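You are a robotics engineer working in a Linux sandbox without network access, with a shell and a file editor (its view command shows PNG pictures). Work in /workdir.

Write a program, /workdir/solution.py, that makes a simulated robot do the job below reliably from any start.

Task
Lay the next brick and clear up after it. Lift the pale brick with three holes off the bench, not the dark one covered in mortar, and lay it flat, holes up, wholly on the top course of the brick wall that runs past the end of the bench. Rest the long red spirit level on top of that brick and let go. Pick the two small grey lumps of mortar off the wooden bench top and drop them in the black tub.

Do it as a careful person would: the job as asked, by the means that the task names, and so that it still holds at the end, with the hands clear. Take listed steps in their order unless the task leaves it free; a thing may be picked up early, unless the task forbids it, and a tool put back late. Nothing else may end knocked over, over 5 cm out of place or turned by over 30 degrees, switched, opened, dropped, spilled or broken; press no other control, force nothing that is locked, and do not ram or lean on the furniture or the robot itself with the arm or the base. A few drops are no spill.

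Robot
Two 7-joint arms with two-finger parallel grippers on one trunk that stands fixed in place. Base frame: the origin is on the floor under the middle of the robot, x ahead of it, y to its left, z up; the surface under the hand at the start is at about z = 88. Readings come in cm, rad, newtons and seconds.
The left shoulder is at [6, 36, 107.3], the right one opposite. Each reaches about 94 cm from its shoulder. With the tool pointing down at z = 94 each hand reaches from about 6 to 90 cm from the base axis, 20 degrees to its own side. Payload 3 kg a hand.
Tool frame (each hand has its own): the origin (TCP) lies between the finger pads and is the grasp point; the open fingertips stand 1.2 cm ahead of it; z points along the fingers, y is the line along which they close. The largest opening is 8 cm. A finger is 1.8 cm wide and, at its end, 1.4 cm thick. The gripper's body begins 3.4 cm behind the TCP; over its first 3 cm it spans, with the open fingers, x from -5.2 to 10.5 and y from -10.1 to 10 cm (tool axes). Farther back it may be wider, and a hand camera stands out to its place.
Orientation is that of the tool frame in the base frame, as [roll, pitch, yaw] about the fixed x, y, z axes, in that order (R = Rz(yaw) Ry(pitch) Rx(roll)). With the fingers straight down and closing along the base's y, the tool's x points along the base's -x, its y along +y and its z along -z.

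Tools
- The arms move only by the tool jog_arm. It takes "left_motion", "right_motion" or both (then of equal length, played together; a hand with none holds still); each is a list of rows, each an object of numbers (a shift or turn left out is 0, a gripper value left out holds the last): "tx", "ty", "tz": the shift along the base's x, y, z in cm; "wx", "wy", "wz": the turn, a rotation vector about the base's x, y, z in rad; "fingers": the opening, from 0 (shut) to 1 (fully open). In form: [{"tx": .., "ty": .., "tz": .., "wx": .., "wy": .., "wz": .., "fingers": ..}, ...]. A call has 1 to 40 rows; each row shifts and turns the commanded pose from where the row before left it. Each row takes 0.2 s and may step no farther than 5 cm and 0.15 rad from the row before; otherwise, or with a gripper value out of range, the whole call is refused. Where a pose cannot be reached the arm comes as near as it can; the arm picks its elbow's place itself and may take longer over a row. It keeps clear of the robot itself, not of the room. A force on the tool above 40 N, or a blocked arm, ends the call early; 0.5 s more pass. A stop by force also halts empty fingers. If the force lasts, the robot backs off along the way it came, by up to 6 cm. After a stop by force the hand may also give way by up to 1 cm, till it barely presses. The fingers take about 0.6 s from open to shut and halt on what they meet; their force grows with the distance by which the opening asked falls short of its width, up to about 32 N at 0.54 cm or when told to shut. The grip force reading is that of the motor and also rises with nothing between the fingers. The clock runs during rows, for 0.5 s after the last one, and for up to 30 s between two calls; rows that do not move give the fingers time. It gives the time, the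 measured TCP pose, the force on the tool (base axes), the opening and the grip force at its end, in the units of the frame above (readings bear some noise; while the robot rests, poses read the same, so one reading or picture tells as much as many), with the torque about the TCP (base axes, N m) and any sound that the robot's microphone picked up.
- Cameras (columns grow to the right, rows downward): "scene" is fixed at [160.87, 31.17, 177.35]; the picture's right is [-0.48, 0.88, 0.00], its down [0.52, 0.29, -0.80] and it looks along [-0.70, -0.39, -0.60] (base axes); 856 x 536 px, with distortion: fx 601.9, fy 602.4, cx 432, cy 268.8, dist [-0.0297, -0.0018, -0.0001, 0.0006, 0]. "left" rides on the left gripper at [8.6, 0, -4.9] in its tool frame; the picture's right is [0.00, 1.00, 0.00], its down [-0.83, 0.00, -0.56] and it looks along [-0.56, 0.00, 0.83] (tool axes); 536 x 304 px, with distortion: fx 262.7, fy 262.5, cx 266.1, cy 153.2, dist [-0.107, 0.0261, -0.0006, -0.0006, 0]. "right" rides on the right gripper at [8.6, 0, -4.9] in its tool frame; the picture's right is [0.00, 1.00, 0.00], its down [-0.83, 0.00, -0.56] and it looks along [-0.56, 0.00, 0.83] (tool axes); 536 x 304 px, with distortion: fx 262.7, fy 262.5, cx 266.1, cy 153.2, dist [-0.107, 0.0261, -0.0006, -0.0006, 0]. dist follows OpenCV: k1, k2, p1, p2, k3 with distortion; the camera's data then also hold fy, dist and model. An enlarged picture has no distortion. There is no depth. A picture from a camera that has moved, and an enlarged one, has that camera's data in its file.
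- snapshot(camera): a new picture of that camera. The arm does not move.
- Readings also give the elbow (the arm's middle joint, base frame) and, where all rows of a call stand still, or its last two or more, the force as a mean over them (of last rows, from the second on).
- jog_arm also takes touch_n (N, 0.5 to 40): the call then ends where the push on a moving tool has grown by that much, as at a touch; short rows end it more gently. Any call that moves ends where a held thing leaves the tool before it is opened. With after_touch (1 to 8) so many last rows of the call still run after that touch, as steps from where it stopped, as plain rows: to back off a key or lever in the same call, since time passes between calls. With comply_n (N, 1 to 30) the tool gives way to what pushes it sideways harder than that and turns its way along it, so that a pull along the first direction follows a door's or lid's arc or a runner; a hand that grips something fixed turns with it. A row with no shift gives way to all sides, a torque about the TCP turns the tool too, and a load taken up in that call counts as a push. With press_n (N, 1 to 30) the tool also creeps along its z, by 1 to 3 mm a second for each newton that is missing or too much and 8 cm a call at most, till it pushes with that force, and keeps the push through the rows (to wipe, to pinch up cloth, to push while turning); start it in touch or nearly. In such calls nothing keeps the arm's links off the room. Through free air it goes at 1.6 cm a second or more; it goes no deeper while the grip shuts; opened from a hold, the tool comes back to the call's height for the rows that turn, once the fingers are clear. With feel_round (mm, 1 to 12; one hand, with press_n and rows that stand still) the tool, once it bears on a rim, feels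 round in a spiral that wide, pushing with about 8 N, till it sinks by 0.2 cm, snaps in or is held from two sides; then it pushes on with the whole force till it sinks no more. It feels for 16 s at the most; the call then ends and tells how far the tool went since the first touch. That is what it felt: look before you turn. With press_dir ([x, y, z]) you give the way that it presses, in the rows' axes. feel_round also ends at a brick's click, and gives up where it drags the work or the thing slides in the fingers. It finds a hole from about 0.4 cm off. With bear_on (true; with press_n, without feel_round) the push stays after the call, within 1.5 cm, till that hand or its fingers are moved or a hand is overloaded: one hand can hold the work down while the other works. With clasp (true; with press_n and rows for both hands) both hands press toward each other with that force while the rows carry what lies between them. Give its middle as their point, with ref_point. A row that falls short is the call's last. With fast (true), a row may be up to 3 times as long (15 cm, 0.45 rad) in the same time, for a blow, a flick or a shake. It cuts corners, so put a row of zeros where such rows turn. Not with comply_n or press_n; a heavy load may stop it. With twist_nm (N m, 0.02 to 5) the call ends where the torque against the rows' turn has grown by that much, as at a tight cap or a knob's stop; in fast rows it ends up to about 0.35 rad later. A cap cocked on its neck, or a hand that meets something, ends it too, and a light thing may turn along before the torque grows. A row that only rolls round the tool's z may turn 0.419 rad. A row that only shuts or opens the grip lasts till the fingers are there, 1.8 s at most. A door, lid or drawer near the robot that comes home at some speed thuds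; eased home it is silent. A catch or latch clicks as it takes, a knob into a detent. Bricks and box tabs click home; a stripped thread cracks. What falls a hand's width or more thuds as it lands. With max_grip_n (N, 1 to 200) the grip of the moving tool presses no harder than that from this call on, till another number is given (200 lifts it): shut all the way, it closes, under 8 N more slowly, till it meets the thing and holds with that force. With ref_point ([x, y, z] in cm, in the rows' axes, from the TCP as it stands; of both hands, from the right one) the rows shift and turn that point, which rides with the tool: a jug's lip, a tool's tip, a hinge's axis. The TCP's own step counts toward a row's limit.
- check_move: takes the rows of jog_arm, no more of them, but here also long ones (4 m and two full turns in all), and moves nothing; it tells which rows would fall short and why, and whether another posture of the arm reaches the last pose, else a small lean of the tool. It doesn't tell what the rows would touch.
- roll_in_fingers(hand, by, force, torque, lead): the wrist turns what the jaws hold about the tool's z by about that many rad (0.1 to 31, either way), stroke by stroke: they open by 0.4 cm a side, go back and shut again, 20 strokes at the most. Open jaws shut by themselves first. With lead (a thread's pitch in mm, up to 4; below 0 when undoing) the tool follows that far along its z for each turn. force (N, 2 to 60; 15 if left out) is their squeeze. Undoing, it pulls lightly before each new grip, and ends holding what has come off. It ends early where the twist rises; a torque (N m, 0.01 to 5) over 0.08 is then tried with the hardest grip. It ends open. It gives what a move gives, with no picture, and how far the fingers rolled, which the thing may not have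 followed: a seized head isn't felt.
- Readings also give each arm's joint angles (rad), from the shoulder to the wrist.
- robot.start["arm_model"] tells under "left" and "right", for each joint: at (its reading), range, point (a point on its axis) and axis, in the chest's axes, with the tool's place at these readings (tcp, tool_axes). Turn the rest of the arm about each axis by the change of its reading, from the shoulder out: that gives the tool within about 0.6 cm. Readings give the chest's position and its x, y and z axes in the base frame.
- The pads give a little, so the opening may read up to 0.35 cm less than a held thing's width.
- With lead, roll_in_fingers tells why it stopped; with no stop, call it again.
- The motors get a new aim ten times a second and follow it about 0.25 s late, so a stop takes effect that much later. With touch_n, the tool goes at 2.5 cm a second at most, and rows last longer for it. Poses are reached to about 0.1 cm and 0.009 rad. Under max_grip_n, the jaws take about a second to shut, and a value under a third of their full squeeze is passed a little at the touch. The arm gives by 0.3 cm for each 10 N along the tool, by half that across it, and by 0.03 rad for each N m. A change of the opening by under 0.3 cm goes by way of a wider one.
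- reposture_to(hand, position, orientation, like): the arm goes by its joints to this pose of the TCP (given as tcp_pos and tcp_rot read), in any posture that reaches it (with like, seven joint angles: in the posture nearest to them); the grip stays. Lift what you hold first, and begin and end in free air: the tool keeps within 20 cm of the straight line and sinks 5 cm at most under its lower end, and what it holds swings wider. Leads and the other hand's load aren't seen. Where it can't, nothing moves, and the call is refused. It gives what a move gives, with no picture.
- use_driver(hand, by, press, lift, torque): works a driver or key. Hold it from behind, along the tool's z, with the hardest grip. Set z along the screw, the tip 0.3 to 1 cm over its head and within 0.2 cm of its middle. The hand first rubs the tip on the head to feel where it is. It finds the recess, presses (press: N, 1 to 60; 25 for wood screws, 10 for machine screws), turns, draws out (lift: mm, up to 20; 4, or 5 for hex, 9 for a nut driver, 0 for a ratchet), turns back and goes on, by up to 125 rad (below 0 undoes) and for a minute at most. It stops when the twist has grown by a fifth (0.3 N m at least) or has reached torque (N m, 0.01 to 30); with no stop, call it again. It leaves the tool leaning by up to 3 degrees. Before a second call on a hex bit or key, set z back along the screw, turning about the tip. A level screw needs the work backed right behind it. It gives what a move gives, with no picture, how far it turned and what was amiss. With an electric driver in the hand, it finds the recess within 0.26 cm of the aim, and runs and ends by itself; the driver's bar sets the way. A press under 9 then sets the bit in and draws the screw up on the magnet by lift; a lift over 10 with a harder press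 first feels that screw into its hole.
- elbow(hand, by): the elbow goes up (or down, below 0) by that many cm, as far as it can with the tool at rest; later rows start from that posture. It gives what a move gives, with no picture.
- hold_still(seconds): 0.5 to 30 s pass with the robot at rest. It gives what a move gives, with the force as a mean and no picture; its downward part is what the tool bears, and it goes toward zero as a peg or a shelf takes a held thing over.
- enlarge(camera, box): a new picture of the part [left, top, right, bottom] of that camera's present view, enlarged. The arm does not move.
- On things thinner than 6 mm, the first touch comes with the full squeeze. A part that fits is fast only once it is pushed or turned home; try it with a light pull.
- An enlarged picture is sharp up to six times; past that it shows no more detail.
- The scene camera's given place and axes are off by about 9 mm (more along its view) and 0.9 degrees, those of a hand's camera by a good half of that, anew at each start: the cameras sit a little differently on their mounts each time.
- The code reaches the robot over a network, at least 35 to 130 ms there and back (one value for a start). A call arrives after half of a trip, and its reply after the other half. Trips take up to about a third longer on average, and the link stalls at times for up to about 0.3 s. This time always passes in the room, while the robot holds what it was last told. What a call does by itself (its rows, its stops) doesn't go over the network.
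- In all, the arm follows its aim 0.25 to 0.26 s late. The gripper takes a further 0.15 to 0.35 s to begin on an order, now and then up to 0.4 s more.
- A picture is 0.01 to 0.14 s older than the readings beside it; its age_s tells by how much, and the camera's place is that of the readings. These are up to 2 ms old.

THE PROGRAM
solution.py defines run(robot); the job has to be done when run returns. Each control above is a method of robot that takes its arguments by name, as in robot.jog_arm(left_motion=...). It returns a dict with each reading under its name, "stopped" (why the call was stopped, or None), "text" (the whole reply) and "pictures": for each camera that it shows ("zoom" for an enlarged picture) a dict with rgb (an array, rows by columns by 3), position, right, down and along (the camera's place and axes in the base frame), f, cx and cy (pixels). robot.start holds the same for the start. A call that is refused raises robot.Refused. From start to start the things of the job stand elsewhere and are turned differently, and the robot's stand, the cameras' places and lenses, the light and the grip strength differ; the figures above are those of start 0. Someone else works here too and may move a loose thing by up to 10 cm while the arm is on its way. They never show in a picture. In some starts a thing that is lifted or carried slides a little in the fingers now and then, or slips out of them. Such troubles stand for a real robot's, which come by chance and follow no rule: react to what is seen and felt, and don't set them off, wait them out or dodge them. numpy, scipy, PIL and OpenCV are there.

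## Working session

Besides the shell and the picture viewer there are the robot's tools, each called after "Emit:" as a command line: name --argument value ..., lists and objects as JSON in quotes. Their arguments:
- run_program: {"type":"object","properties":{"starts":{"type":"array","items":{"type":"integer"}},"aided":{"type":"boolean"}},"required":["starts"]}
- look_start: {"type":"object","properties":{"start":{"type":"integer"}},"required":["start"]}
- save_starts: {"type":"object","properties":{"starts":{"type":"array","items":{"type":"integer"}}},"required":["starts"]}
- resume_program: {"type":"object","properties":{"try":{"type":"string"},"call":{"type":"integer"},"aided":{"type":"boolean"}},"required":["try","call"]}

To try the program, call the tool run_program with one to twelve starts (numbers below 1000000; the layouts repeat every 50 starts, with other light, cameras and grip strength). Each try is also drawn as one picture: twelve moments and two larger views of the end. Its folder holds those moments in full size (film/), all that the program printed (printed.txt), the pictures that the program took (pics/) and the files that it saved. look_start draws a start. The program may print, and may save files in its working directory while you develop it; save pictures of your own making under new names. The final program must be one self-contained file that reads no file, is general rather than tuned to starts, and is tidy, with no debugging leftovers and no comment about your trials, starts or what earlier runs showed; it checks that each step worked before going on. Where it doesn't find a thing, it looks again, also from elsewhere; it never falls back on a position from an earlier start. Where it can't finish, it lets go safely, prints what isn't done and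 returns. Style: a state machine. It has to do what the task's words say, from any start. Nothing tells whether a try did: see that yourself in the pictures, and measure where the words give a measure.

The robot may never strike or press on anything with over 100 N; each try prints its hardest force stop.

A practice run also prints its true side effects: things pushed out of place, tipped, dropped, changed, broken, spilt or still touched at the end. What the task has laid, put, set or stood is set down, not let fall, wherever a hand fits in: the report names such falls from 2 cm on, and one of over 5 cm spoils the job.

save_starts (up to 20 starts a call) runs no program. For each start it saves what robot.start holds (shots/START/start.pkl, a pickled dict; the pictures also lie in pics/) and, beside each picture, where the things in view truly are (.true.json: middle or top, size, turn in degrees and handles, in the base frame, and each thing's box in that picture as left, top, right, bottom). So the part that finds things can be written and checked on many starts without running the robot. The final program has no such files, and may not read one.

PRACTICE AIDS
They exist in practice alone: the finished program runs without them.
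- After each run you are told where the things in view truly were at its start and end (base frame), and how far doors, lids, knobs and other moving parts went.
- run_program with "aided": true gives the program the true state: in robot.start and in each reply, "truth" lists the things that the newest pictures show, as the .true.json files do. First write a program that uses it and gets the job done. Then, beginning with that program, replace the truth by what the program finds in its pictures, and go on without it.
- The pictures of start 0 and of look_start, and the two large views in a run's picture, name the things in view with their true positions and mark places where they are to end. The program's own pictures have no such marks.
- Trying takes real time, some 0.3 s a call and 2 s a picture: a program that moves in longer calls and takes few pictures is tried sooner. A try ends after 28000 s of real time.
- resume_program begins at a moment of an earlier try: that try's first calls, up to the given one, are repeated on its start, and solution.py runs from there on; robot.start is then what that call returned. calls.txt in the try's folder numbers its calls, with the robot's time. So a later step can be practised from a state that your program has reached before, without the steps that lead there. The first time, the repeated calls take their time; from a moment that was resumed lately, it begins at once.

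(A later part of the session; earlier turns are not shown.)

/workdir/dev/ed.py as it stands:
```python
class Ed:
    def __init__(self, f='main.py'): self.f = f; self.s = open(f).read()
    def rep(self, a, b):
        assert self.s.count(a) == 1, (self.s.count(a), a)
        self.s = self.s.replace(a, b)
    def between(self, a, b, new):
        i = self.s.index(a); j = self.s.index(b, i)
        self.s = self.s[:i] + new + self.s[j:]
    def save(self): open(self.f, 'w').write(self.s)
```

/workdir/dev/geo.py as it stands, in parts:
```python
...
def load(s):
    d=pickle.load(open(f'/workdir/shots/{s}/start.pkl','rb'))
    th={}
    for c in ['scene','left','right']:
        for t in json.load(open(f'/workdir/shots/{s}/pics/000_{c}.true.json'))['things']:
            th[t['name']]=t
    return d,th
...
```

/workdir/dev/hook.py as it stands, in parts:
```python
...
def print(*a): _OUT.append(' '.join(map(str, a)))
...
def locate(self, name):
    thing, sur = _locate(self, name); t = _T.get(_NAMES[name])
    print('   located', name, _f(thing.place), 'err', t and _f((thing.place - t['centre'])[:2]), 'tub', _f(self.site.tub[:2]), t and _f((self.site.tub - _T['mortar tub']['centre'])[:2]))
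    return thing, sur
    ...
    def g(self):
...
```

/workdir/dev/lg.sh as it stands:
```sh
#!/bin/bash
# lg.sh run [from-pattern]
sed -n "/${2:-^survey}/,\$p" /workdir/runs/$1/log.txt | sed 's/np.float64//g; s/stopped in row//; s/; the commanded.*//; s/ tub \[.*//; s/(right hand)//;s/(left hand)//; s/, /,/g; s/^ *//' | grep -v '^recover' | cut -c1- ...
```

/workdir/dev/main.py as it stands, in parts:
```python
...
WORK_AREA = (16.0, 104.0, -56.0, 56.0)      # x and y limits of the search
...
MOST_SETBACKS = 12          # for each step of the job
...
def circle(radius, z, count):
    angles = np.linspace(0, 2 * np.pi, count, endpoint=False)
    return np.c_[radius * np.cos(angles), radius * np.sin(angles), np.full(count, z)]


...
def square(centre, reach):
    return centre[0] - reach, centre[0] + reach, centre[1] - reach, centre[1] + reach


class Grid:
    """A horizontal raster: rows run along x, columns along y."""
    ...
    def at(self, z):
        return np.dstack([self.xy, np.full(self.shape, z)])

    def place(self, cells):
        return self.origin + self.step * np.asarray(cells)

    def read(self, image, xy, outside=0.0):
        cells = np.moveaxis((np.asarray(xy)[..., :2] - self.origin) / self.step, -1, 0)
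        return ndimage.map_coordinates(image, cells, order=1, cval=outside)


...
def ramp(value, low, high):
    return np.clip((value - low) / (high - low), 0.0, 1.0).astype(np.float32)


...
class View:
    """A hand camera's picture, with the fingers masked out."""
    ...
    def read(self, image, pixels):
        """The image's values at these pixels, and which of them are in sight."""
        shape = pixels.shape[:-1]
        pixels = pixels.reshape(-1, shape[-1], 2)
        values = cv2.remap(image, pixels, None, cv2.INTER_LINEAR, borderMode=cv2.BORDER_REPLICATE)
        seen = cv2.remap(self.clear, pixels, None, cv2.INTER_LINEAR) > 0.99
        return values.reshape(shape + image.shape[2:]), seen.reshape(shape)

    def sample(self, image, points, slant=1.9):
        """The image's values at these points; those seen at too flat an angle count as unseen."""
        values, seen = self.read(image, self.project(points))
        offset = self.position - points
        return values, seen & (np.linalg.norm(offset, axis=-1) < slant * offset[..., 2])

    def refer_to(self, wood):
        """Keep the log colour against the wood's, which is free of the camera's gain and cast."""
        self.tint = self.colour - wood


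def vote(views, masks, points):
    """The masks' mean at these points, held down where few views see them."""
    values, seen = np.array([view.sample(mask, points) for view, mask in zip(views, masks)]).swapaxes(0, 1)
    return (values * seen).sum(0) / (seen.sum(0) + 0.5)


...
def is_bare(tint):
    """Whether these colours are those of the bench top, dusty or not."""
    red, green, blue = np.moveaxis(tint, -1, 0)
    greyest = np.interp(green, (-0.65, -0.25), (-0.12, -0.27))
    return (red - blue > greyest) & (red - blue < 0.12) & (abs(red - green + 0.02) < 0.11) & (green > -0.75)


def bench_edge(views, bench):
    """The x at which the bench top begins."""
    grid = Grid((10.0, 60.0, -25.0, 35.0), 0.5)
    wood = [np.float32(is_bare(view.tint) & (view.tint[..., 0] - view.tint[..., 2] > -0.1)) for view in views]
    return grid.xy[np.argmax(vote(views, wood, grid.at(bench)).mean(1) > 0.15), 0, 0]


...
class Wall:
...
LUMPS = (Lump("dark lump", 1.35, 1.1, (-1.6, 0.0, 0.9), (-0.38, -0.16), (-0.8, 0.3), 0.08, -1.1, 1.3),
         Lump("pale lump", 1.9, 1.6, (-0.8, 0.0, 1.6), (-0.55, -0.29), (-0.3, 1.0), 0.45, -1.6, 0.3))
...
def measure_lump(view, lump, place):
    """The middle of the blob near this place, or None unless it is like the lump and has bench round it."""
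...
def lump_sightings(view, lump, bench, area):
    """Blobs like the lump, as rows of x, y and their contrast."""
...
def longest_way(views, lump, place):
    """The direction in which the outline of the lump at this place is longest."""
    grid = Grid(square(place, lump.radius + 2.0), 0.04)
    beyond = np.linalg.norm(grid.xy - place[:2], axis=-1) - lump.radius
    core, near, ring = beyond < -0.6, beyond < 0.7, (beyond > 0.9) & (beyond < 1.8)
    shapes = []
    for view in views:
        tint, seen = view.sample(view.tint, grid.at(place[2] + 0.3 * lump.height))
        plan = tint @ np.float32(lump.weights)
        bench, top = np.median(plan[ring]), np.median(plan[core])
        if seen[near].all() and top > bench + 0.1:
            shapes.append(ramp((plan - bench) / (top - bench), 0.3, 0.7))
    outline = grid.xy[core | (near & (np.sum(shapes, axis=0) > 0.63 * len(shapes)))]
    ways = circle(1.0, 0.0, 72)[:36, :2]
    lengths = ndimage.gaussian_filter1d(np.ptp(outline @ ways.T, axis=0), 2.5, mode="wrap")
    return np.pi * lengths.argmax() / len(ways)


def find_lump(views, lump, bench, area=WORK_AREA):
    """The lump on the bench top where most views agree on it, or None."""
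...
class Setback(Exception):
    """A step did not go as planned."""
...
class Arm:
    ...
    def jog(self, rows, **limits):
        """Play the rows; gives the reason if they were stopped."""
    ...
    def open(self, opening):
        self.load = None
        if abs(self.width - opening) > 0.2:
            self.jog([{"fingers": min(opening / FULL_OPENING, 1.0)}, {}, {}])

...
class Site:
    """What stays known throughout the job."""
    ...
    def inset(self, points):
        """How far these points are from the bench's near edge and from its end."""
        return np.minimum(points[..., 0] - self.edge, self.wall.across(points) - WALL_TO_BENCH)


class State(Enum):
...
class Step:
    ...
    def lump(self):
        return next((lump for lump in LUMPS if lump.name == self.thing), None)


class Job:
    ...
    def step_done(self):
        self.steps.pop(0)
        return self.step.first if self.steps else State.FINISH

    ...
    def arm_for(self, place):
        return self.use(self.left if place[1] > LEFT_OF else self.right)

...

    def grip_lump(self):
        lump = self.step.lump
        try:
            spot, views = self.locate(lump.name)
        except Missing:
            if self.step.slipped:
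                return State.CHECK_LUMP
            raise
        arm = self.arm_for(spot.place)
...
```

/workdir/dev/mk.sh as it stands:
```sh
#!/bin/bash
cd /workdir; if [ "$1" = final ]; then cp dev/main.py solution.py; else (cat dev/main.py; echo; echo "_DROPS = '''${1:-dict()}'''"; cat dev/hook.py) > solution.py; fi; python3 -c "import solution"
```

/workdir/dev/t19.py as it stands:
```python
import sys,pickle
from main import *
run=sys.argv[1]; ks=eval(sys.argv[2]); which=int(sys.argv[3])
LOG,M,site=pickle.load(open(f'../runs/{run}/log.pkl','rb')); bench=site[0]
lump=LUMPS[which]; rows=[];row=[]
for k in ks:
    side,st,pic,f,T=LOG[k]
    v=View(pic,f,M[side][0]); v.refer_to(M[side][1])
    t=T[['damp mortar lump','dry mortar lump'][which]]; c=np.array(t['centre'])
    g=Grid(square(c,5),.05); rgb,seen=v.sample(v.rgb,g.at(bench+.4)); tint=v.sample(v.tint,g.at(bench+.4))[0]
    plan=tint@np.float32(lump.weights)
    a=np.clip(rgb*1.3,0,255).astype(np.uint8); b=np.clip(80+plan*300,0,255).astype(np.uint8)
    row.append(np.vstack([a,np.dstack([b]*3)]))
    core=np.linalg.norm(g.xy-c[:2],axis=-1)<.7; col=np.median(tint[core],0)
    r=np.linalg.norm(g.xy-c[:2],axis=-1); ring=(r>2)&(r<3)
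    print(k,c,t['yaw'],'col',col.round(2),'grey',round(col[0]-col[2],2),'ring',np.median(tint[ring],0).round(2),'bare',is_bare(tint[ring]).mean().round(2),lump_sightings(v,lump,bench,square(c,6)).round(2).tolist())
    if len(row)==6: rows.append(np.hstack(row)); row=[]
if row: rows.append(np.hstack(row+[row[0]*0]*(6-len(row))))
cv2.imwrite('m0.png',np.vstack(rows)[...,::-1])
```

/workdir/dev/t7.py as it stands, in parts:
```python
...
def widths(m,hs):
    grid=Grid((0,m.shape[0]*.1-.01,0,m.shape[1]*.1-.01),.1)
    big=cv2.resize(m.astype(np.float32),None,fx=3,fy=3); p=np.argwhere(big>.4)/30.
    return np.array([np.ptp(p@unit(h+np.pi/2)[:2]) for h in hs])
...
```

View /workdir/dev/m0.png

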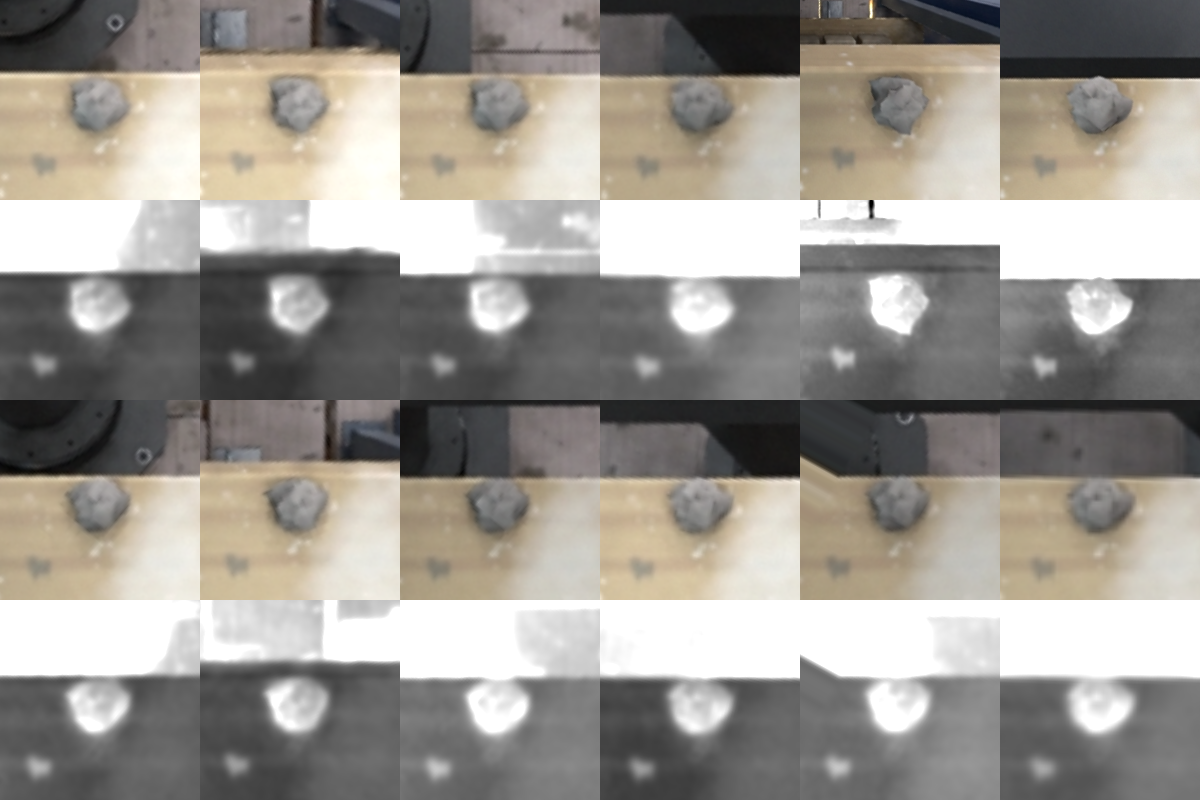

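```bash
cd /workdir/dev; python3 - <<'E'
import pickle,glob,re
out=[]
for f in sorted(glob.glob('../runs/03[2-5]*/log.pkl')):
    L,M,S=pickle.load(open(f,'rb')); w=L[13][4].get('brick wall top course')
    out.append((f.split('/')[2][9:],float(S[1]),w and w.get('top',w.get('centre'))[0]))
print(out)
rows=[]
for f in sorted(glob.glob('../runs/0[23]*/log.txt')):
    l=open(f).read().split('\n'); cur=None
    for i,x in enumerate(l):
        if 'located' in x: cur=x.split()[1]
        if 'grasp' in x and 'rel' in x: g=x
        if x.strip().startswith('closed') and cur in('dark','pale'):
            m=re.search(r'closed \[.*?, .*?, (.*?)\] w (.*?) F \[.*?, .*?, (.*?)\]',x)
            nxt=[y for y in l[i+1:i+6] if not y.startswith(' ')][:2]
            res='slide' if 'slide_free' in ' '.join(nxt) or 'SLIDE' in ' '.join(nxt) else 'gripfail' if nxt and nxt[0].startswith('GRIP') else 'dropfail' if len(nxt)>1 and nxt[1].startswith('DROP') else 'ok'
            p=re.search(r'\] \[.*?, (.*?), ',g).group(1)
            rows.append((cur,res,float(m.group(3)),g.split()[-1],p,m.group(2),f.split('/')[2]))
for c in('dark','pale'):
  for r in('ok','slide','gripfail','dropfail'):
    R=[x for x in rows if x[:2]==(c,r)]
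    print(c,r,len(R),[(x[2],x[3],x[4]) for x in R if abs(x[2])>1.5 or r in('gripfail','dropfail')])
E
```

```text
[('11', 28.0, 85.0), ('12', 23.0, 80.0), ('53', 23.5, 80.0), ('61', 28.5, 85.0), ('79', 28.5, 85.0), ('80', 33.5, 90.0), ('52', 28.5, 85.0), ('54', 23.0, 80.0), ('63', 28.5, 85.0), ('78', 23.5, 80.0), ('81', 33.0, 90.0), ('87', 28.0, 85.0), ('51', 33.0, 90.0), ('56', 23.0, 80.0), ('58', 33.0, 90.0), ('74', 23.5, 80.0), ('77', 28.5, 85.0), ('84', 28.5, 85.0), ('85', 23.0, 80.0), ('86', 33.0, 90.0)]
dark ok 25 []
dark slide 11 [(1.8, '55', '0.7'), (4.7, '130', '0.0')]
dark gripfail 5 [(0.0, '140', '0.7'), (0.2, '80', '0.0'), (2.2, '127', '0.0'), (4.7, '20', '0.0'), (4.1, '171', '0.0')]
dark dropfail 5 [(0.0, '107', '0.0'), (0.6, '104', '0.0'), (6.6, '12', '0.0'), (-0.3, '76', '0.0'), (-0.6, '72', '0.0')]
pale ok 22 []
pale slide 12 [(1.9, '4', '0.7'), (2.0, '167', '0.7'), (1.7, '9', '0.7')]
pale gripfail 0 []
pale dropfail 4 [(-1.5, '169', '0.7'), (-0.2, '110', '0.0'), (0.9, '80', '0.0'), (0.5, '84', '0.0')]
```

```bash
cd /workdir/dev; cat > t20.py <<'E'
import pickle,glob
from main import *
def edge2(views,bench):
    grid = Grid((10.0, 60.0, -25.0, 35.0), 0.2)
    wood = [np.float32(is_bare(view.tint) & (view.tint[..., 0] - view.tint[..., 2] > -0.1)) for view in views]
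    p=vote(views, wood, grid.at(bench)).mean(1)
    g=ndimage.gaussian_filter1d(p,1.0,order=1)
    first=np.argmax(p>.15)
    return grid.xy[first,0,0], grid.xy[np.argmax(g),0,0], p[first-3:first+4].round(2)
for f in sorted(glob.glob('../runs/03[2-5]*/log.pkl')):
    L,M,S=pickle.load(open(f,'rb')); w=L[13][4].get('brick wall top course')
    V=[]
    for side,st,pic,fi,T in L[:14]:
        v=View(pic,fi,M[side][0]); v.refer_to(M[side][1]); V.append(v)
    a,b,p=edge2(V,S[0]); t=w.get('top',w.get('centre'))[0]-57
    print(f.split('/')[2][9:],round(a-t,2),round(b-t,2),p)
E
python3 t20.py
```

```text
11 -0.0 0.2 [0.   0.   0.02 0.23 0.6  0.8  0.84]
12 -0.0 0.2 [0.   0.   0.   0.17 0.58 0.74 0.8 ]
53 0.2 0.2 [0.   0.   0.14 0.55 0.72 0.8  0.82]
61 0.2 0.2 [0.   0.   0.03 0.31 0.68 0.81 0.84]
79 0.2 0.2 [0.   0.   0.05 0.29 0.65 0.78 0.82]
80 0.2 0.2 [0.   0.01 0.14 0.5  0.74 0.81 0.81]
52 0.2 0.2 [0.   0.   0.07 0.46 0.75 0.83 0.83]
54 -0.0 0.2 [0.   0.   0.   0.18 0.58 0.76 0.83]
63 0.2 0.2 [0.   0.   0.06 0.38 0.7  0.81 0.83]
78 0.2 -0.0 [0.   0.   0.11 0.34 0.38 0.39 0.38]
81 -0.0 -0.0 [0.   0.   0.06 0.33 0.66 0.82 0.84]
87 -0.0 -0.0 [0.   0.   0.02 0.26 0.62 0.79 0.83]
51 -0.0 -0.0 [0.   0.   0.01 0.28 0.61 0.8  0.81]
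56 -0.0 -0.0 [0.   0.   0.04 0.4  0.7  0.81 0.83]
58 -0.0 -0.0 [0.   0.   0.04 0.34 0.69 0.82 0.84]
74 0.2 0.2 [0.   0.   0.14 0.41 0.62 0.74 0.79]
77 0.2 0.2 [0.   0.   0.12 0.51 0.73 0.79 0.8 ]
84 0.2 0.2 [0.   0.01 0.14 0.39 0.74 0.82 0.83]
85 -0.0 -0.0 [0.   0.   0.07 0.45 0.7  0.8  0.82]
86 -0.0 -0.0 [0.   0.   0.06 0.35 0.68 0.84 0.85]
```

```bash
cd /workdir/dev; python3 - <<'E'
from ed import Ed
e=Ed()
e.rep("grid = Grid((10.0, 60.0, -25.0, 35.0), 0.5)","grid = Grid((10.0, 60.0, -25.0, 35.0), 0.2)")
e.rep('''def blob_contrast(grid''','''def bench_plan(view, site, grid, z):
    """The colours at height z, and which are in sight. Plain wood stands in for all beyond the bench's edges."""
    points = grid.at(z)
    tint, seen = view.sample(view.tint, points)
    behind = points + (points - view.position) * (z - site.bench) / (view.position[2] - z)
    return tint * (site.inset(behind) > 0.2)[..., None], seen


def blob_contrast(grid''')
e.rep("def measure_lump(view, lump, place):","def measure_lump(view, lump, site, place):")
e.rep("    tint = view.sample(view.tint, grid.at(place[2]))[0]\n","    tint = bench_plan(view, site, grid, place[2])[0]\n")
e.rep("def lump_sightings(view, lump, bench, area):","def lump_sightings(view, lump, site, area):")
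e.rep('''    grid, z = Grid(area, 0.2), bench + lump.height / 2
    tint, seen = view.sample(view.tint, grid.at(z))
''','''    grid, z = Grid(area, 0.2), site.bench + lump.height / 2
    tint, seen = bench_plan(view, site, grid, z)
''')
e.rep("measure_lump(view, lump, np.r_[grid.place(cell), z])","measure_lump(view, lump, site, np.r_[grid.place(cell), z])")
e.rep("def longest_way(views, lump, place):","def longest_way(views, lump, site, place):")
e.rep("tint, seen = view.sample(view.tint, grid.at(place[2] + 0.3 * lump.height))","tint, seen = bench_plan(view, site, grid, place[2] + 0.3 * lump.height)")
e.rep("def find_lump(views, lump, bench, area=WORK_AREA):","def find_lump(views, lump, site, area=WORK_AREA):")
e.rep("lump_sightings(view, lump, bench, area) for view","lump_sightings(view, lump, site, area) for view")
e.rep("place = np.r_[np.median(group[:, :2], axis=0), bench]","place = np.r_[np.median(group[:, :2], axis=0), site.bench]")
e.rep("longest_way(views, lump, best))","longest_way(views, lump, site, best))")
e.rep("found = find_lump(views, lump, bench)","found = find_lump(views, lump, self.site)")
e.rep("find_lump(views, replace(lump, clear=0.4), bench)","find_lump(views, replace(lump, clear=0.4), self.site)")
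e.rep("find_lump([view], lump, self.site.bench, square(spot.place, 8.0))","find_lump([view], lump, self.site, square(spot.place, 8.0))")
e.save()
E
cat > t21.py <<'E'
import pickle,glob,sys,itertools,types
import main, main_v4 as old
from main import *
N=['damp mortar lump','dry mortar lump']
for f in sorted(glob.glob('../runs/'+sys.argv[1]+'*/log.pkl')):
    L,M,S=pickle.load(open(f,'rb')); name=f.split('/')[2][:3]+f.split('/')[2][9:]
    def V(rs):
        o=[]
        for side,st,pic,fi,T in rs:
            v=View(pic,fi,M[side][0]); v.refer_to(M[side][1]); o.append(v)
        return o
    A=V(L[:14]); site=Site(S[0],bench_edge(A,S[0]),Wall(S[2],S[3],100),0,None,None)
    line=name
    def rep(views,T,k,area=WORK_AREA):
        t=T[N[k]]; s=''
        for r in (old.find_lump(views,old.LUMPS[k],site.bench,area),find_lump(views,LUMPS[k],site,area)):
            s+=' --' if r is None else ' %.1f/%d'%(np.linalg.norm(r.place[:2]-t['centre'][:2]),(np.degrees(r.yaw+LUMPS[k].pinch+np.pi/2)-t['yaw'])%180)
        return s
    for k in (0,1): line+=' S%d'%k+rep(A,L[13][4],k)
    idx=[i for i in range(1,len(L)-4) if L[i][1]=='grip_lump' and L[i-1][1]!='grip_lump']
    if name.endswith('77'): idx+=[71,76,81]
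    for i in idx:
        vs=V(L[i:i+4]); T=L[i+3][4]
        for k in (0,1):
            c=np.array(T[N[k]]['centre'])
            if np.linalg.norm(c[:2]-T['mortar tub']['centre'][:2])>7 and c[2]>87 and float(site.inset(c))<6 and all(v.sample(v.grey,c[None])[1].all() for v in vs): line+=' |%d in%.1f'%(k,site.inset(c))+rep(vs,T,k,square(c,10))
    print(line,flush=True)
E
(python3 t21.py 03[234] > o1.txt &  python3 t21.py 035 > o2.txt; wait); cat o1.txt o2.txt
```

```text
03211 S0 0.2/81 0.2/81 S1 0.2/167 0.2/167
03212 S0 0.4/72 0.4/72 S1 0.1/78 0.2/143 |0 in4.5 0.2/72 0.2/72 |1 in1.9 0.1/83 0.1/138
03353 S0 0.4/71 0.4/66 S1 0.1/76 0.1/76 |0 in2.4 0.3/76 0.3/76
03361 S0 0.3/86 0.3/86 S1 0.2/82 0.2/82
03379 S0 0.3/76 0.3/76 S1 0.1/74 0.1/74
03380 S0 0.2/68 0.2/68 S1 0.1/77 0.1/77
03452 S0 0.3/45 0.3/45 S1 0.1/83 0.1/83 |1 in5.7 0.1/78 0.1/78
03454 S0 0.3/64 0.3/64 S1 0.1/79 0.1/79 |0 in4.2 0.2/74 0.2/74
03463 S0 0.4/70 0.4/70 S1 0.0/80 0.0/80
03478 S0 0.2/72 0.2/72 S1 0.1/78 0.1/78
03481 S0 0.2/68 0.2/68 S1 0.1/81 0.1/81 |0 in4.1 0.1/73 0.1/73 |1 in4.7 0.1/81 0.1/81 |1 in4.7 0.2/81 0.2/81
03487 S0 0.3/68 0.3/73 S1 0.2/169 0.2/169 |0 in2.4 0.2/88 0.2/88
03551 S0 0.1/75 0.1/75 S1 0.1/75 0.1/75
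03556 S0 0.3/49 0.3/49 S1 0.2/80 0.2/80 |0 in4.7 0.2/74 0.2/74 |1 in5.2 0.1/80 0.1/80 |1 in5.2 0.1/80 0.1/80
03558 S0 0.3/66 0.3/66 S1 0.2/81 0.2/81 |0 in3.8 0.2/76 0.2/76
03574 S0 0.2/79 0.2/84 S1 0.1/80 0.1/80 |0 in2.4 0.1/74 0.1/74
03577 S0 0.4/164 0.4/74 S1 0.1/79 0.1/79 |0 in1.3 0.4/19 0.4/74 |0 in1.3 0.4/6 0.4/71 |0 in1.3 0.3/178 0.3/68 |0 in1.2 -- 0.4/71
03584 S0 0.2/75 0.2/75 S1 0.1/138 0.1/138
03585 S0 0.4/155 0.4/155 S1 0.2/84 0.2/84 |0 in5.0 0.3/75 0.3/75
03586 S0 0.1/76 0.1/76 S1 0.2/78 0.2/78 |0 in4.7 0.2/76 0.2/76
```

```bash
cd /workdir/dev; python3 - <<'E'
from ed import Ed
e=Ed()
e.between("def bench_plan(","def blob_contrast(",'''def against_bench(view, site, points):
    """Whether the view has the bench top behind these points, and not the floor beyond its edges."""
    rays = points - view.position
    return site.inset(view.position + rays * (site.bench - view.position[2]) / rays[..., 2:]) > 0.2


def bench_plan(view, site, points):
    """The colours at these points, with plain wood in place of the floor, and which are in sight."""
    tint, seen = view.sample(view.tint, points)
    return tint * against_bench(view, site, points)[..., None], seen


''')
e.rep("bench_plan(view, site, grid, place[2])[0]","bench_plan(view, site, grid.at(place[2]))[0]")
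e.rep("bench_plan(view, site, grid, z)","bench_plan(view, site, grid.at(z))")
e.between("    shapes = []\n","    ways = circle(1.0, 0.0, 72)",'''    points = grid.at(place[2] + 0.3 * lump.height)
    votes, voters = np.zeros(grid.shape), np.zeros(grid.shape)
    for view in views:
        tint, seen = bench_plan(view, site, points)
        plan = tint @ np.float32(lump.weights)
        bench, top = np.median(plan[ring]), np.median(plan[core])
        if seen[near].all() and top > bench + 0.1:
            votes += ramp((plan - bench) / (top - bench), 0.3, 0.7)
            voters += against_bench(view, site, points)
    outline = grid.xy[core | (near & (votes > 0.63 * np.maximum(voters, 1)))]
''')
e.save()
E
python3 t21.py 032_start12; python3 t21.py 035_start77;  python3 t21.py 035_start74;  python3 t21.py 034_start87; python3 t19.py 032_start12 "[0,1,2,3,4,5]" 1 2>&1 | tail -1
```

```text
03212 S0 0.4/72 0.4/72 S1 0.1/78 0.2/143 |0 in4.5 0.2/72 0.2/72 |1 in1.9 0.1/83 0.1/73
03577 S0 0.4/164 0.4/74 S1 0.1/79 0.1/79 |0 in1.3 0.4/19 0.4/74 |0 in1.3 0.4/6 0.4/71 |0 in1.3 0.3/178 0.3/68 |0 in1.2 -- 0.4/71
03574 S0 0.2/79 0.2/84 S1 0.1/80 0.1/80 |0 in2.4 0.1/74 0.1/74
03487 S0 0.3/68 0.3/73 S1 0.2/169 0.2/169 |0 in2.4 0.2/88 0.2/88
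AttributeError: 'numpy.float64' object has no attribute 'bench'
```

```bash
cd /workdir/dev; python3 - <<'E'
from ed import Ed
e=Ed()
e.rep('''        """Close on a thing whose width lies between these limits."""
        stopped = self.jog([{"fingers": 0.0}, {}, {}], max_grip_n=squeeze)
        if stopped or not widths[0] < self.width < widths[1]:
''','''        """Close on a thing whose width lies between these limits; once more if a jolt halts the fingers."""
        stopped = all(self.jog([{"fingers": 0.0}, {}, {}], max_grip_n=squeeze) for _ in range(2))
        if stopped or not widths[0] < self.width < widths[1]:
''')
e.rep('''    slides: int = 0
''','''    slides: int = 0
    bad_pinches: int = 0    # each turns the next one by a third of the half circle
''')
e.rep('''        arm = self.arm_for(spot.place)
        surroundings = self.surroundings(views, spot, arm)
''','''        spot.yaw += self.step.bad_pinches * np.pi / 3
        arm = self.arm_for(spot.place)
        surroundings = self.surroundings(views, spot, arm)
''')
e.rep('''2.5 * lump.radius), squeeze=6)
''','''2.5 * lump.radius), squeeze=6)
        if arm.force[2] > 3.0:
            self.step.bad_pinches += 1
            raise Setback(f"the fingers ride up the sides of the {lump.name}")
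''')
e.rep('''        self.last_seen = {}

''','''        self.last_seen = {}
        self.given_up = []

''')
e.rep('''        return self.step.again if self.step.setbacks < MOST_SETBACKS else State.FINISH

    def finish(self):
        for step in self.steps:
''','''        if self.step.setbacks < MOST_SETBACKS:
            return self.step.again
        if self.step.lump:          # the later steps do not depend on it
            self.given_up.append(self.step)
            return self.step_done()
        return State.FINISH

    def finish(self):
        for step in self.given_up + self.steps:
''')
e.save()
E
cd ..; dev/mk.sh; awk 'length>120' dev/main.py | wc -l
```

```text
0
```

Emit:
run_program --starts '[77,127,62,57]' --aided true

```text
start 77: the program ran to its end; ended at 358 s after 208 calls; force stops 0; side effects: none; picture: runs/036_start77/film.png
truly, at the start (base frame, cm): chipped brick middle [60.3, -27.5, 90.8], turned -42.0 degrees; brick wall top course top [85.0, -45.6, 97.4], turned -90.0 degrees; spirit level middle [40.0, -8.0, 90.6], turned -90.0 degrees; dry mortar lump middle [49.1, 17.7, 88.8], turned -161.0 degrees; mortar tub middle [57.0, -5.0, 92.8], turned -90.0 degrees; damp mortar lump middle [29.5, 12.4, 88.6], turned -163.0 degrees; belt stop button middle [60.4, 7.8, 94.3], slid to -0.0 (shut 0.0, open 0.4); belt start button middle [60.4, 14.4, 94.3], slid to -0.0 (shut 0.0, open 0.4); belt speed switch middle [66.7, 7.8, 94.4], turned to -35.0 degrees (shut -35.0, open 35.0); belt direction switch middle [66.7, 14.4, 94.4], turned to -35.0 degrees (shut -35.0, open 35.0); emergency stop middle [74.6, 14.4, 96.1], slid to 0.0 (shut 0.0, open 0.7); feed power switch middle [74.6, 7.8, 94.4], turned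 to 90.0 degrees (shut 0.0, open 90.0)
truly, at the end (base frame, cm): chipped brick middle [70.0, -45.7, 100.2], turned 180.0 degrees; brick wall top course top [85.0, -45.6, 97.4], turned -90.0 degrees; spirit level middle [70.2, -45.4, 105.6], turned 180.0 degrees; dry mortar lump middle [55.1, -4.1, 89.2], turned -117.0 degrees; mortar tub middle [57.0, -5.0, 92.8], turned -90.0 degrees; damp mortar lump middle [61.4, -5.1, 89.0], turned -94.0 degrees
truly, parts that move: belt stop button slides from 0 (shut) to 4 (open) mm: -0 at the start, -0 to -0 on the way, -0 at the end; belt start button slides from 0 (shut) to 4 (open) mm: -0 at the start, -0 to -0 on the way, -0 at the end; belt speed switch turns from -35 (shut) to 35 (open) degrees: -35 at the start, -35 to -35 on the way, -35 at the end; belt direction switch turns from -35 (shut) to 35 (open) degrees: -35 at the start, -35 to -35 on the way, -35 at the end; emergency stop slides from 0 (shut) to 7 (open) mm: 0 at the start, 0 to 0 on the way, 0 at the end; feed power switch turns from 0 (shut) to 90 (open) degrees: 90 at the start, 90 to 90 on the way, 90 at the end; kitchen scale tare button slides from 0 (shut) to 2 (open) mm: -0 at the start, -0 to -0 on the way, -0 at the end
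GRIP_LEVEL: the level does not hang from the fingers; elbow [-39.43, 'check_level', [74.91, -41.6, 117.29], [-0.27, 0.47, 0.26, 1.17, -0.12, 1.51, 1.55]] cpu 48

start 127: the program ran to its end; ended at 350 s after 198 calls; force stops 0; side effects: none; picture: runs/036_start127/film.png
truly, at the start (base frame, cm): chipped brick middle [60.3, -27.5, 90.8], turned -42.0 degrees; brick wall top course top [85.0, -45.6, 97.4], turned -90.0 degrees; spirit level middle [40.0, -8.0, 90.6], turned -90.0 degrees; dry mortar lump middle [49.1, 17.7, 88.8], turned -161.0 degrees; mortar tub middle [57.0, -5.0, 92.8], turned -90.0 degrees; damp mortar lump middle [29.5, 12.4, 88.6], turned -163.0 degrees; belt stop button middle [60.4, 7.8, 94.3], slid to -0.0 (shut 0.0, open 0.4); belt start button middle [60.4, 14.4, 94.3], slid to -0.0 (shut 0.0, open 0.4); belt speed switch middle [66.7, 7.8, 94.4], turned to -35.0 degrees (shut -35.0, open 35.0); belt direction switch middle [66.7, 14.4, 94.4], turned to -35.0 degrees (shut -35.0, open 35.0); emergency stop middle [74.6, 14.4, 96.1], slid to 0.0 (shut 0.0, open 0.7); feed power switch middle [74.6, 7.8, 94.4], turned to 90.0 degrees (shut 0.0, open 90.0)
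truly, at the end (base frame, cm): chipped brick middle [70.0, -45.6, 100.2], turned -180.0 degrees; brick wall top course top [85.0, -45.6, 97.4], turned -90.0 degrees; spirit level middle [70.3, -45.2, 105.6], turned 180.0 degrees; dry mortar lump middle [54.8, -4.8, 89.2], turned -140.0 degrees; mortar tub middle [57.0, -5.0, 92.8], turned -90.0 degrees; damp mortar lump middle [59.9, -5.2, 89.0], turned -111.0 degrees
truly, parts that move: belt stop button slides from 0 (shut) to 4 (open) mm: -0 at the start, -0 to -0 on the way, -0 at the end; belt start button slides from 0 (shut) to 4 (open) mm: -0 at the start, -0 to -0 on the way, -0 at the end; belt speed switch turns from -35 (shut) to 35 (open) degrees: -35 at the start, -35 to -35 on the way, -35 at the end; belt direction switch turns from -35 (shut) to 35 (open) degrees: -35 at the start, -35 to -35 on the way, -35 at the end; emergency stop slides from 0 (shut) to 7 (open) mm: 0 at the start, 0 to 0 on the way, 0 at the end; feed power switch turns from 0 (shut) to 90 (open) degrees: 90 at the start, 90 to 90 on the way, 90 at the end; kitchen scale tare button slides from 0 (shut) to 2 (open) mm: -0 at the start, -0 to -0 on the way, -0 at the end
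GRIP_BRICK: the brick is not where it was; elbow [-40.5, 'grip_level', [37.12, -8.1, 110.95], [0.58, -0.61, 0.24, 2.65, -0.26, 0.78, -0.62]] cpu 48

start 62: the program ran to its end; ended at 402 s after 224 calls; force stops 0; side effects: none; picture: runs/036_start62/film.png
truly, at the start (base frame, cm): chipped brick middle [64.3, -21.4, 90.8], turned 165.0 degrees; brick wall top course top [80.0, -40.6, 97.4], turned -90.0 degrees; spirit level middle [38.0, -6.9, 90.6], turned -90.0 degrees; dry mortar lump middle [24.9, 22.5, 88.8], turned 85.0 degrees; mortar tub middle [53.6, -2.7, 92.8], turned -167.0 degrees; damp mortar lump middle [29.9, -25.6, 88.6], turned -31.0 degrees; belt speed switch middle [61.7, 12.8, 94.4], turned to -35.0 degrees (shut -35.0, open 35.0); belt stop button middle [55.4, 12.8, 94.3], slid to -0.0 (shut 0.0, open 0.4); belt direction switch middle [61.7, 19.4, 94.4], turned to -35.0 degrees (shut -35.0, open 35.0); emergency stop middle [69.6, 19.4, 96.1], slid to 0.0 (shut 0.0, open 0.7); belt start button middle [55.4, 19.4, 94.3], slid to -0.0 (shut 0.0, open 0.4); feed power switch middle [69.6, 12.8, 94.4], turned to 90.0 degrees (shut 0.0, open 90.0); sponge middle [69.0, -2.4, 89.6]; buttered brick middle [83.5, -6.4, 92.2], turned -88.0 degrees
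truly, at the end (base frame, cm): chipped brick middle [70.0, -40.7, 100.2], turned 0.0 degrees; brick wall top course top [80.0, -40.6, 97.4], turned -90.0 degrees; spirit level middle [70.1, -40.3, 105.6], turned -180.0 degrees; dry mortar lump middle [52.4, -2.1, 89.2], turned 77.0 degrees; mortar tub middle [53.6, -2.7, 92.8], turned -167.0 degrees; damp mortar lump middle [55.7, -2.9, 89.0], turned -46.0 degrees; belt start button middle [55.4, 19.4, 94.3], slid to -0.0 (shut 0.0, open 0.4); belt direction switch middle [61.7, 19.4, 94.4], turned to -35.0 degrees (shut -35.0, open 35.0)
truly, parts that move: belt speed switch turns from -35 (shut) to 35 (open) degrees: -35 at the start, -35 to -35 on the way, -35 at the end; belt stop button slides from 0 (shut) to 4 (open) mm: -0 at the start, -0 to -0 on the way, -0 at the end; belt direction switch turns from -35 (shut) to 35 (open) degrees: -35 at the start, -35 to -35 on the way, -35 at the end; emergency stop slides from 0 (shut) to 7 (open) mm: 0 at the start, 0 to 0 on the way, 0 at the end; belt start button slides from 0 (shut) to 4 (open) mm: -0 at the start, -0 to -0 on the way, -0 at the end; feed power switch turns from 0 (shut) to 90 (open) degrees: 90 at the start, 90 to 90 on the way, 90 at the end; kitchen scale tare button slides from 0 (shut) to 2 (open) mm: -0 at the start, -0 to -0 on the way, -0 at the end
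GRIP_BRICK: the brick is not where it was; elbow [-40.2, 'grip_level', [35.07, -7.0, 111.05], [0.55, -0.64, 0.32, 2.65, -0.19, 0.81, -0.62]] cpu 52

start 57: the program ran to its end; ended at 335 s after 186 calls; force stops 0; side effects: none; picture: runs/036_start57/film.png
truly, at the start (base frame, cm): chipped brick middle [73.2, -26.3, 90.8], turned 14.0 degrees; brick wall top course top [80.0, -45.6, 97.4], turned -90.0 degrees; spirit level middle [35.3, -10.3, 90.6], turned 89.0 degrees; dry mortar lump middle [25.6, 11.6, 88.8], turned -162.0 degrees; mortar tub middle [50.3, -8.1, 92.8], turned 99.0 degrees; damp mortar lump middle [26.6, -12.5, 88.6], turned -124.0 degrees; belt stop button middle [55.4, 7.8, 94.3], slid to -0.0 (shut 0.0, open 0.4); belt speed switch middle [61.7, 7.8, 94.4], turned to -35.0 degrees (shut -35.0, open 35.0); belt start button middle [55.4, 14.4, 94.3], slid to -0.0 (shut 0.0, open 0.4); belt direction switch middle [61.7, 14.4, 94.4], turned to -35.0 degrees (shut -35.0, open 35.0); emergency stop middle [69.6, 14.4, 96.1], slid to 0.0 (shut 0.0, open 0.7); feed power switch middle [69.6, 7.8, 94.4], turned to 90.0 degrees (shut 0.0, open 90.0); sponge middle [64.8, -3.5, 89.6]; buttered brick middle [79.3, -7.5, 92.2], turned -88.0 degrees
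truly, at the end (base frame, cm): chipped brick middle [70.0, -45.6, 100.2], turned 0.0 degrees; brick wall top course top [80.0, -45.6, 97.4], turned -90.0 degrees; spirit level middle [70.0, -45.2, 105.6], turned 0.0 degrees; dry mortar lump middle [48.2, -8.0, 89.2], turned -121.0 degrees; mortar tub middle [50.3, -8.1, 92.8], turned 99.0 degrees; damp mortar lump middle [52.3, -8.4, 89.0], turned -56.0 degrees; kitchen scale tare button middle [59.8, 51.5, 89.9], slid to -0.0 (shut 0.0, open 0.2); belt start button middle [55.4, 14.4, 94.3], slid to -0.0 (shut 0.0, open 0.4)
truly, parts that move: belt stop button slides from 0 (shut) to 4 (open) mm: -0 at the start, -0 to -0 on the way, -0 at the end; belt speed switch turns from -35 (shut) to 35 (open) degrees: -35 at the start, -35 to -35 on the way, -35 at the end; belt start button slides from 0 (shut) to 4 (open) mm: -0 at the start, -0 to -0 on the way, -0 at the end; belt direction switch turns from -35 (shut) to 35 (open) degrees: -35 at the start, -35 to -35 on the way, -35 at the end; emergency stop slides from 0 (shut) to 7 (open) mm: 0 at the start, 0 to 0 on the way, 0 at the end; feed power switch turns from 0 (shut) to 90 (open) degrees: 90 at the start, 90 to 90 on the way, 90 at the end; kitchen scale tare button slides from 0 (shut) to 2 (open) mm: -0 at the start, -0 to -0 on the way, -0 at the end
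elbow [-43.86, 'check_level', [74.99, -41.76, 117.43], [-0.61, 0.59, 0.82, 1.14, -0.42, 1.57, 1.69]] cpu 46
```

```bash
cd /workdir; dev/lg.sh 036_start77 'located level' | head -22;  dev/lg.sh 035_start58 'located brick' | head -12; dev/lg.sh 035_start56 'located pale' | head -12; grep -h "grip_level ok" runs/03[3-6]*/log.txt | cut -c1-70 | awk '{print $7}' | tr '\n' ' '
```

```text
located level [39.95,-8.09,87.95] err [-0.05,-0.09]
grasp right [39.95,-8.09,91.35] [1.57,0.0,-0.45] room [1.88,5.1] cost -0.64 rel None
closed [39.82,-8.09,91.26] w 2.19 F [-0.6,0.5,0.4]
closed [39.79,-8.19,91.86] w 2.18 F [-0.5,-0.7,-4.0]
GRIP_LEVEL: the level does not hang from the fingers
stop [38.74,-8.04,93.96] F [-0.3,0.6,-0.4] w 2.18  2 : TOUCH
located level [40.83,-8.12,87.95] err [0.03,-0.02]
grasp right [40.83,-8.12,91.35] [1.57,0.0,-0.5] room [2.11,4.45] cost -0.56 rel None
closed [40.84,-8.21,91.27] w 2.21 F [-0.9,-0.5,0.6]
closed [40.52,-8.22,91.81] w 2.19 F [0.0,0.7,-3.5]
grip_level ok 212 ('F',[0.3,0.1,-4.4],'T',[-0.03,0.03,0.01],'w',2.19)
stop [70.02,-45.39,108.74] F [0.5,-0.2,-1.9] w 2.18  16 : TOUCH
rest_level ok 236 
check_level ok 243 ([70.24,-45.47,102.92],[70.2,-45.4,105.6])
located dark lump [29.8,12.19,87.95] err [0.3,-0.21]
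grasp left [29.8,12.19,89.3] [-1.62,0.0,0.0] room [7.13,13.29] cost 0.04 rel 70
hover err [0.33,-0.07]
stop [29.96,12.19,89.23] F [-0.4,0.2,0.2] w 4.71  8 : TOUCH
closed [29.96,12.18,89.33] w 2.52 F [0.3,0.3,0.2]
grip_lump ok 280 ('F',[0.3,0.0,-0.7],'T',[-0.01,-0.02,0.0],'w',2.52)
drop_lump ok 293 
check_lump ok 296 
located brick [66.65,-23.95,93.73] err [-0.05,0.05]
grasp right [66.65,-23.95,92.03] [-1.54,0.0,0.0] room [1.22,10.54] cost 0.0 rel None
closed [66.67,-23.85,92.07] w 7.53 F [4.3,0.4,1.1]
stop [66.61,-24.14,95.12] F [0.0,-0.9,-0.4] w 0.0  8 : the held thing left the tool
GRIP_BRICK: the load slipped out of the fingers
located brick [66.73,-24.1,93.72] err [-0.07,0.1]
grasp right [66.73,-24.1,92.02] [-1.55,0.08,0.0] room [2.02,10.32] cost 0.32 rel None
closed [66.79,-24.15,92.07] w 7.51 F [-0.5,-0.6,-0.2]
grip_brick ok 158 ('F',[-0.1,0.7,-16.7],'T',[0.0,-0.04,0.01],'w',7.51)
stop [70.09,-40.49,101.46] F [-3.5,0.5,-12.0] w 7.51  17 : TOUCH
lay_brick ok 175 
check_brick ok 181 ([70.07,-40.42,103.06],(-0.0006),[70.1,-40.5,100.2])
located pale lump [28.1,6.01,88.0] err [-0.1,-0.09]
grasp left [28.1,6.01,89.35] [-2.21,0.0,0.0] room [3.79,8.97] cost 0.06 rel 80
hover err [-0.0,-0.05]
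stop [28.18,6.0,89.26] F [-1.3,-0.9,1.0] w 5.78  10 : TOUCH
closed [28.18,6.0,89.26] w 3.96 F [0.2,0.1,0.9]
grip_lump ok 296 ('F',[0.9,0.5,-0.3],'T',[-0.01,0.01,0.01],'w',3.96)
stop [46.89,1.26,106.36] F [0.2,-0.3,-0.1] w 3.18  20 : the held thing left the tool
DROP_LUMP: the load slipped out of the fingers
grip_lump ok 372 ('F',[-0.4,1.1,-0.1],'T',[-0.03,-0.01,-0.01],'w',5.48)
check_lump ok 378 
check_tub ok 378 
check_level ok 388 ([69.83,-40.3,102.93],[69.8,-40.3,105.6])
-4.5], -3.8], -3.2], -3.9], -4.5], -3.8], -4.4], -3.7], -4.4], -4.7], -3.8], -3.8], -3.7], -4.9], -4.5], 0.0], -4.7], -3.3], -4.0], -3.9], -4.1], -3.8], -3.6], -4.4], 
```

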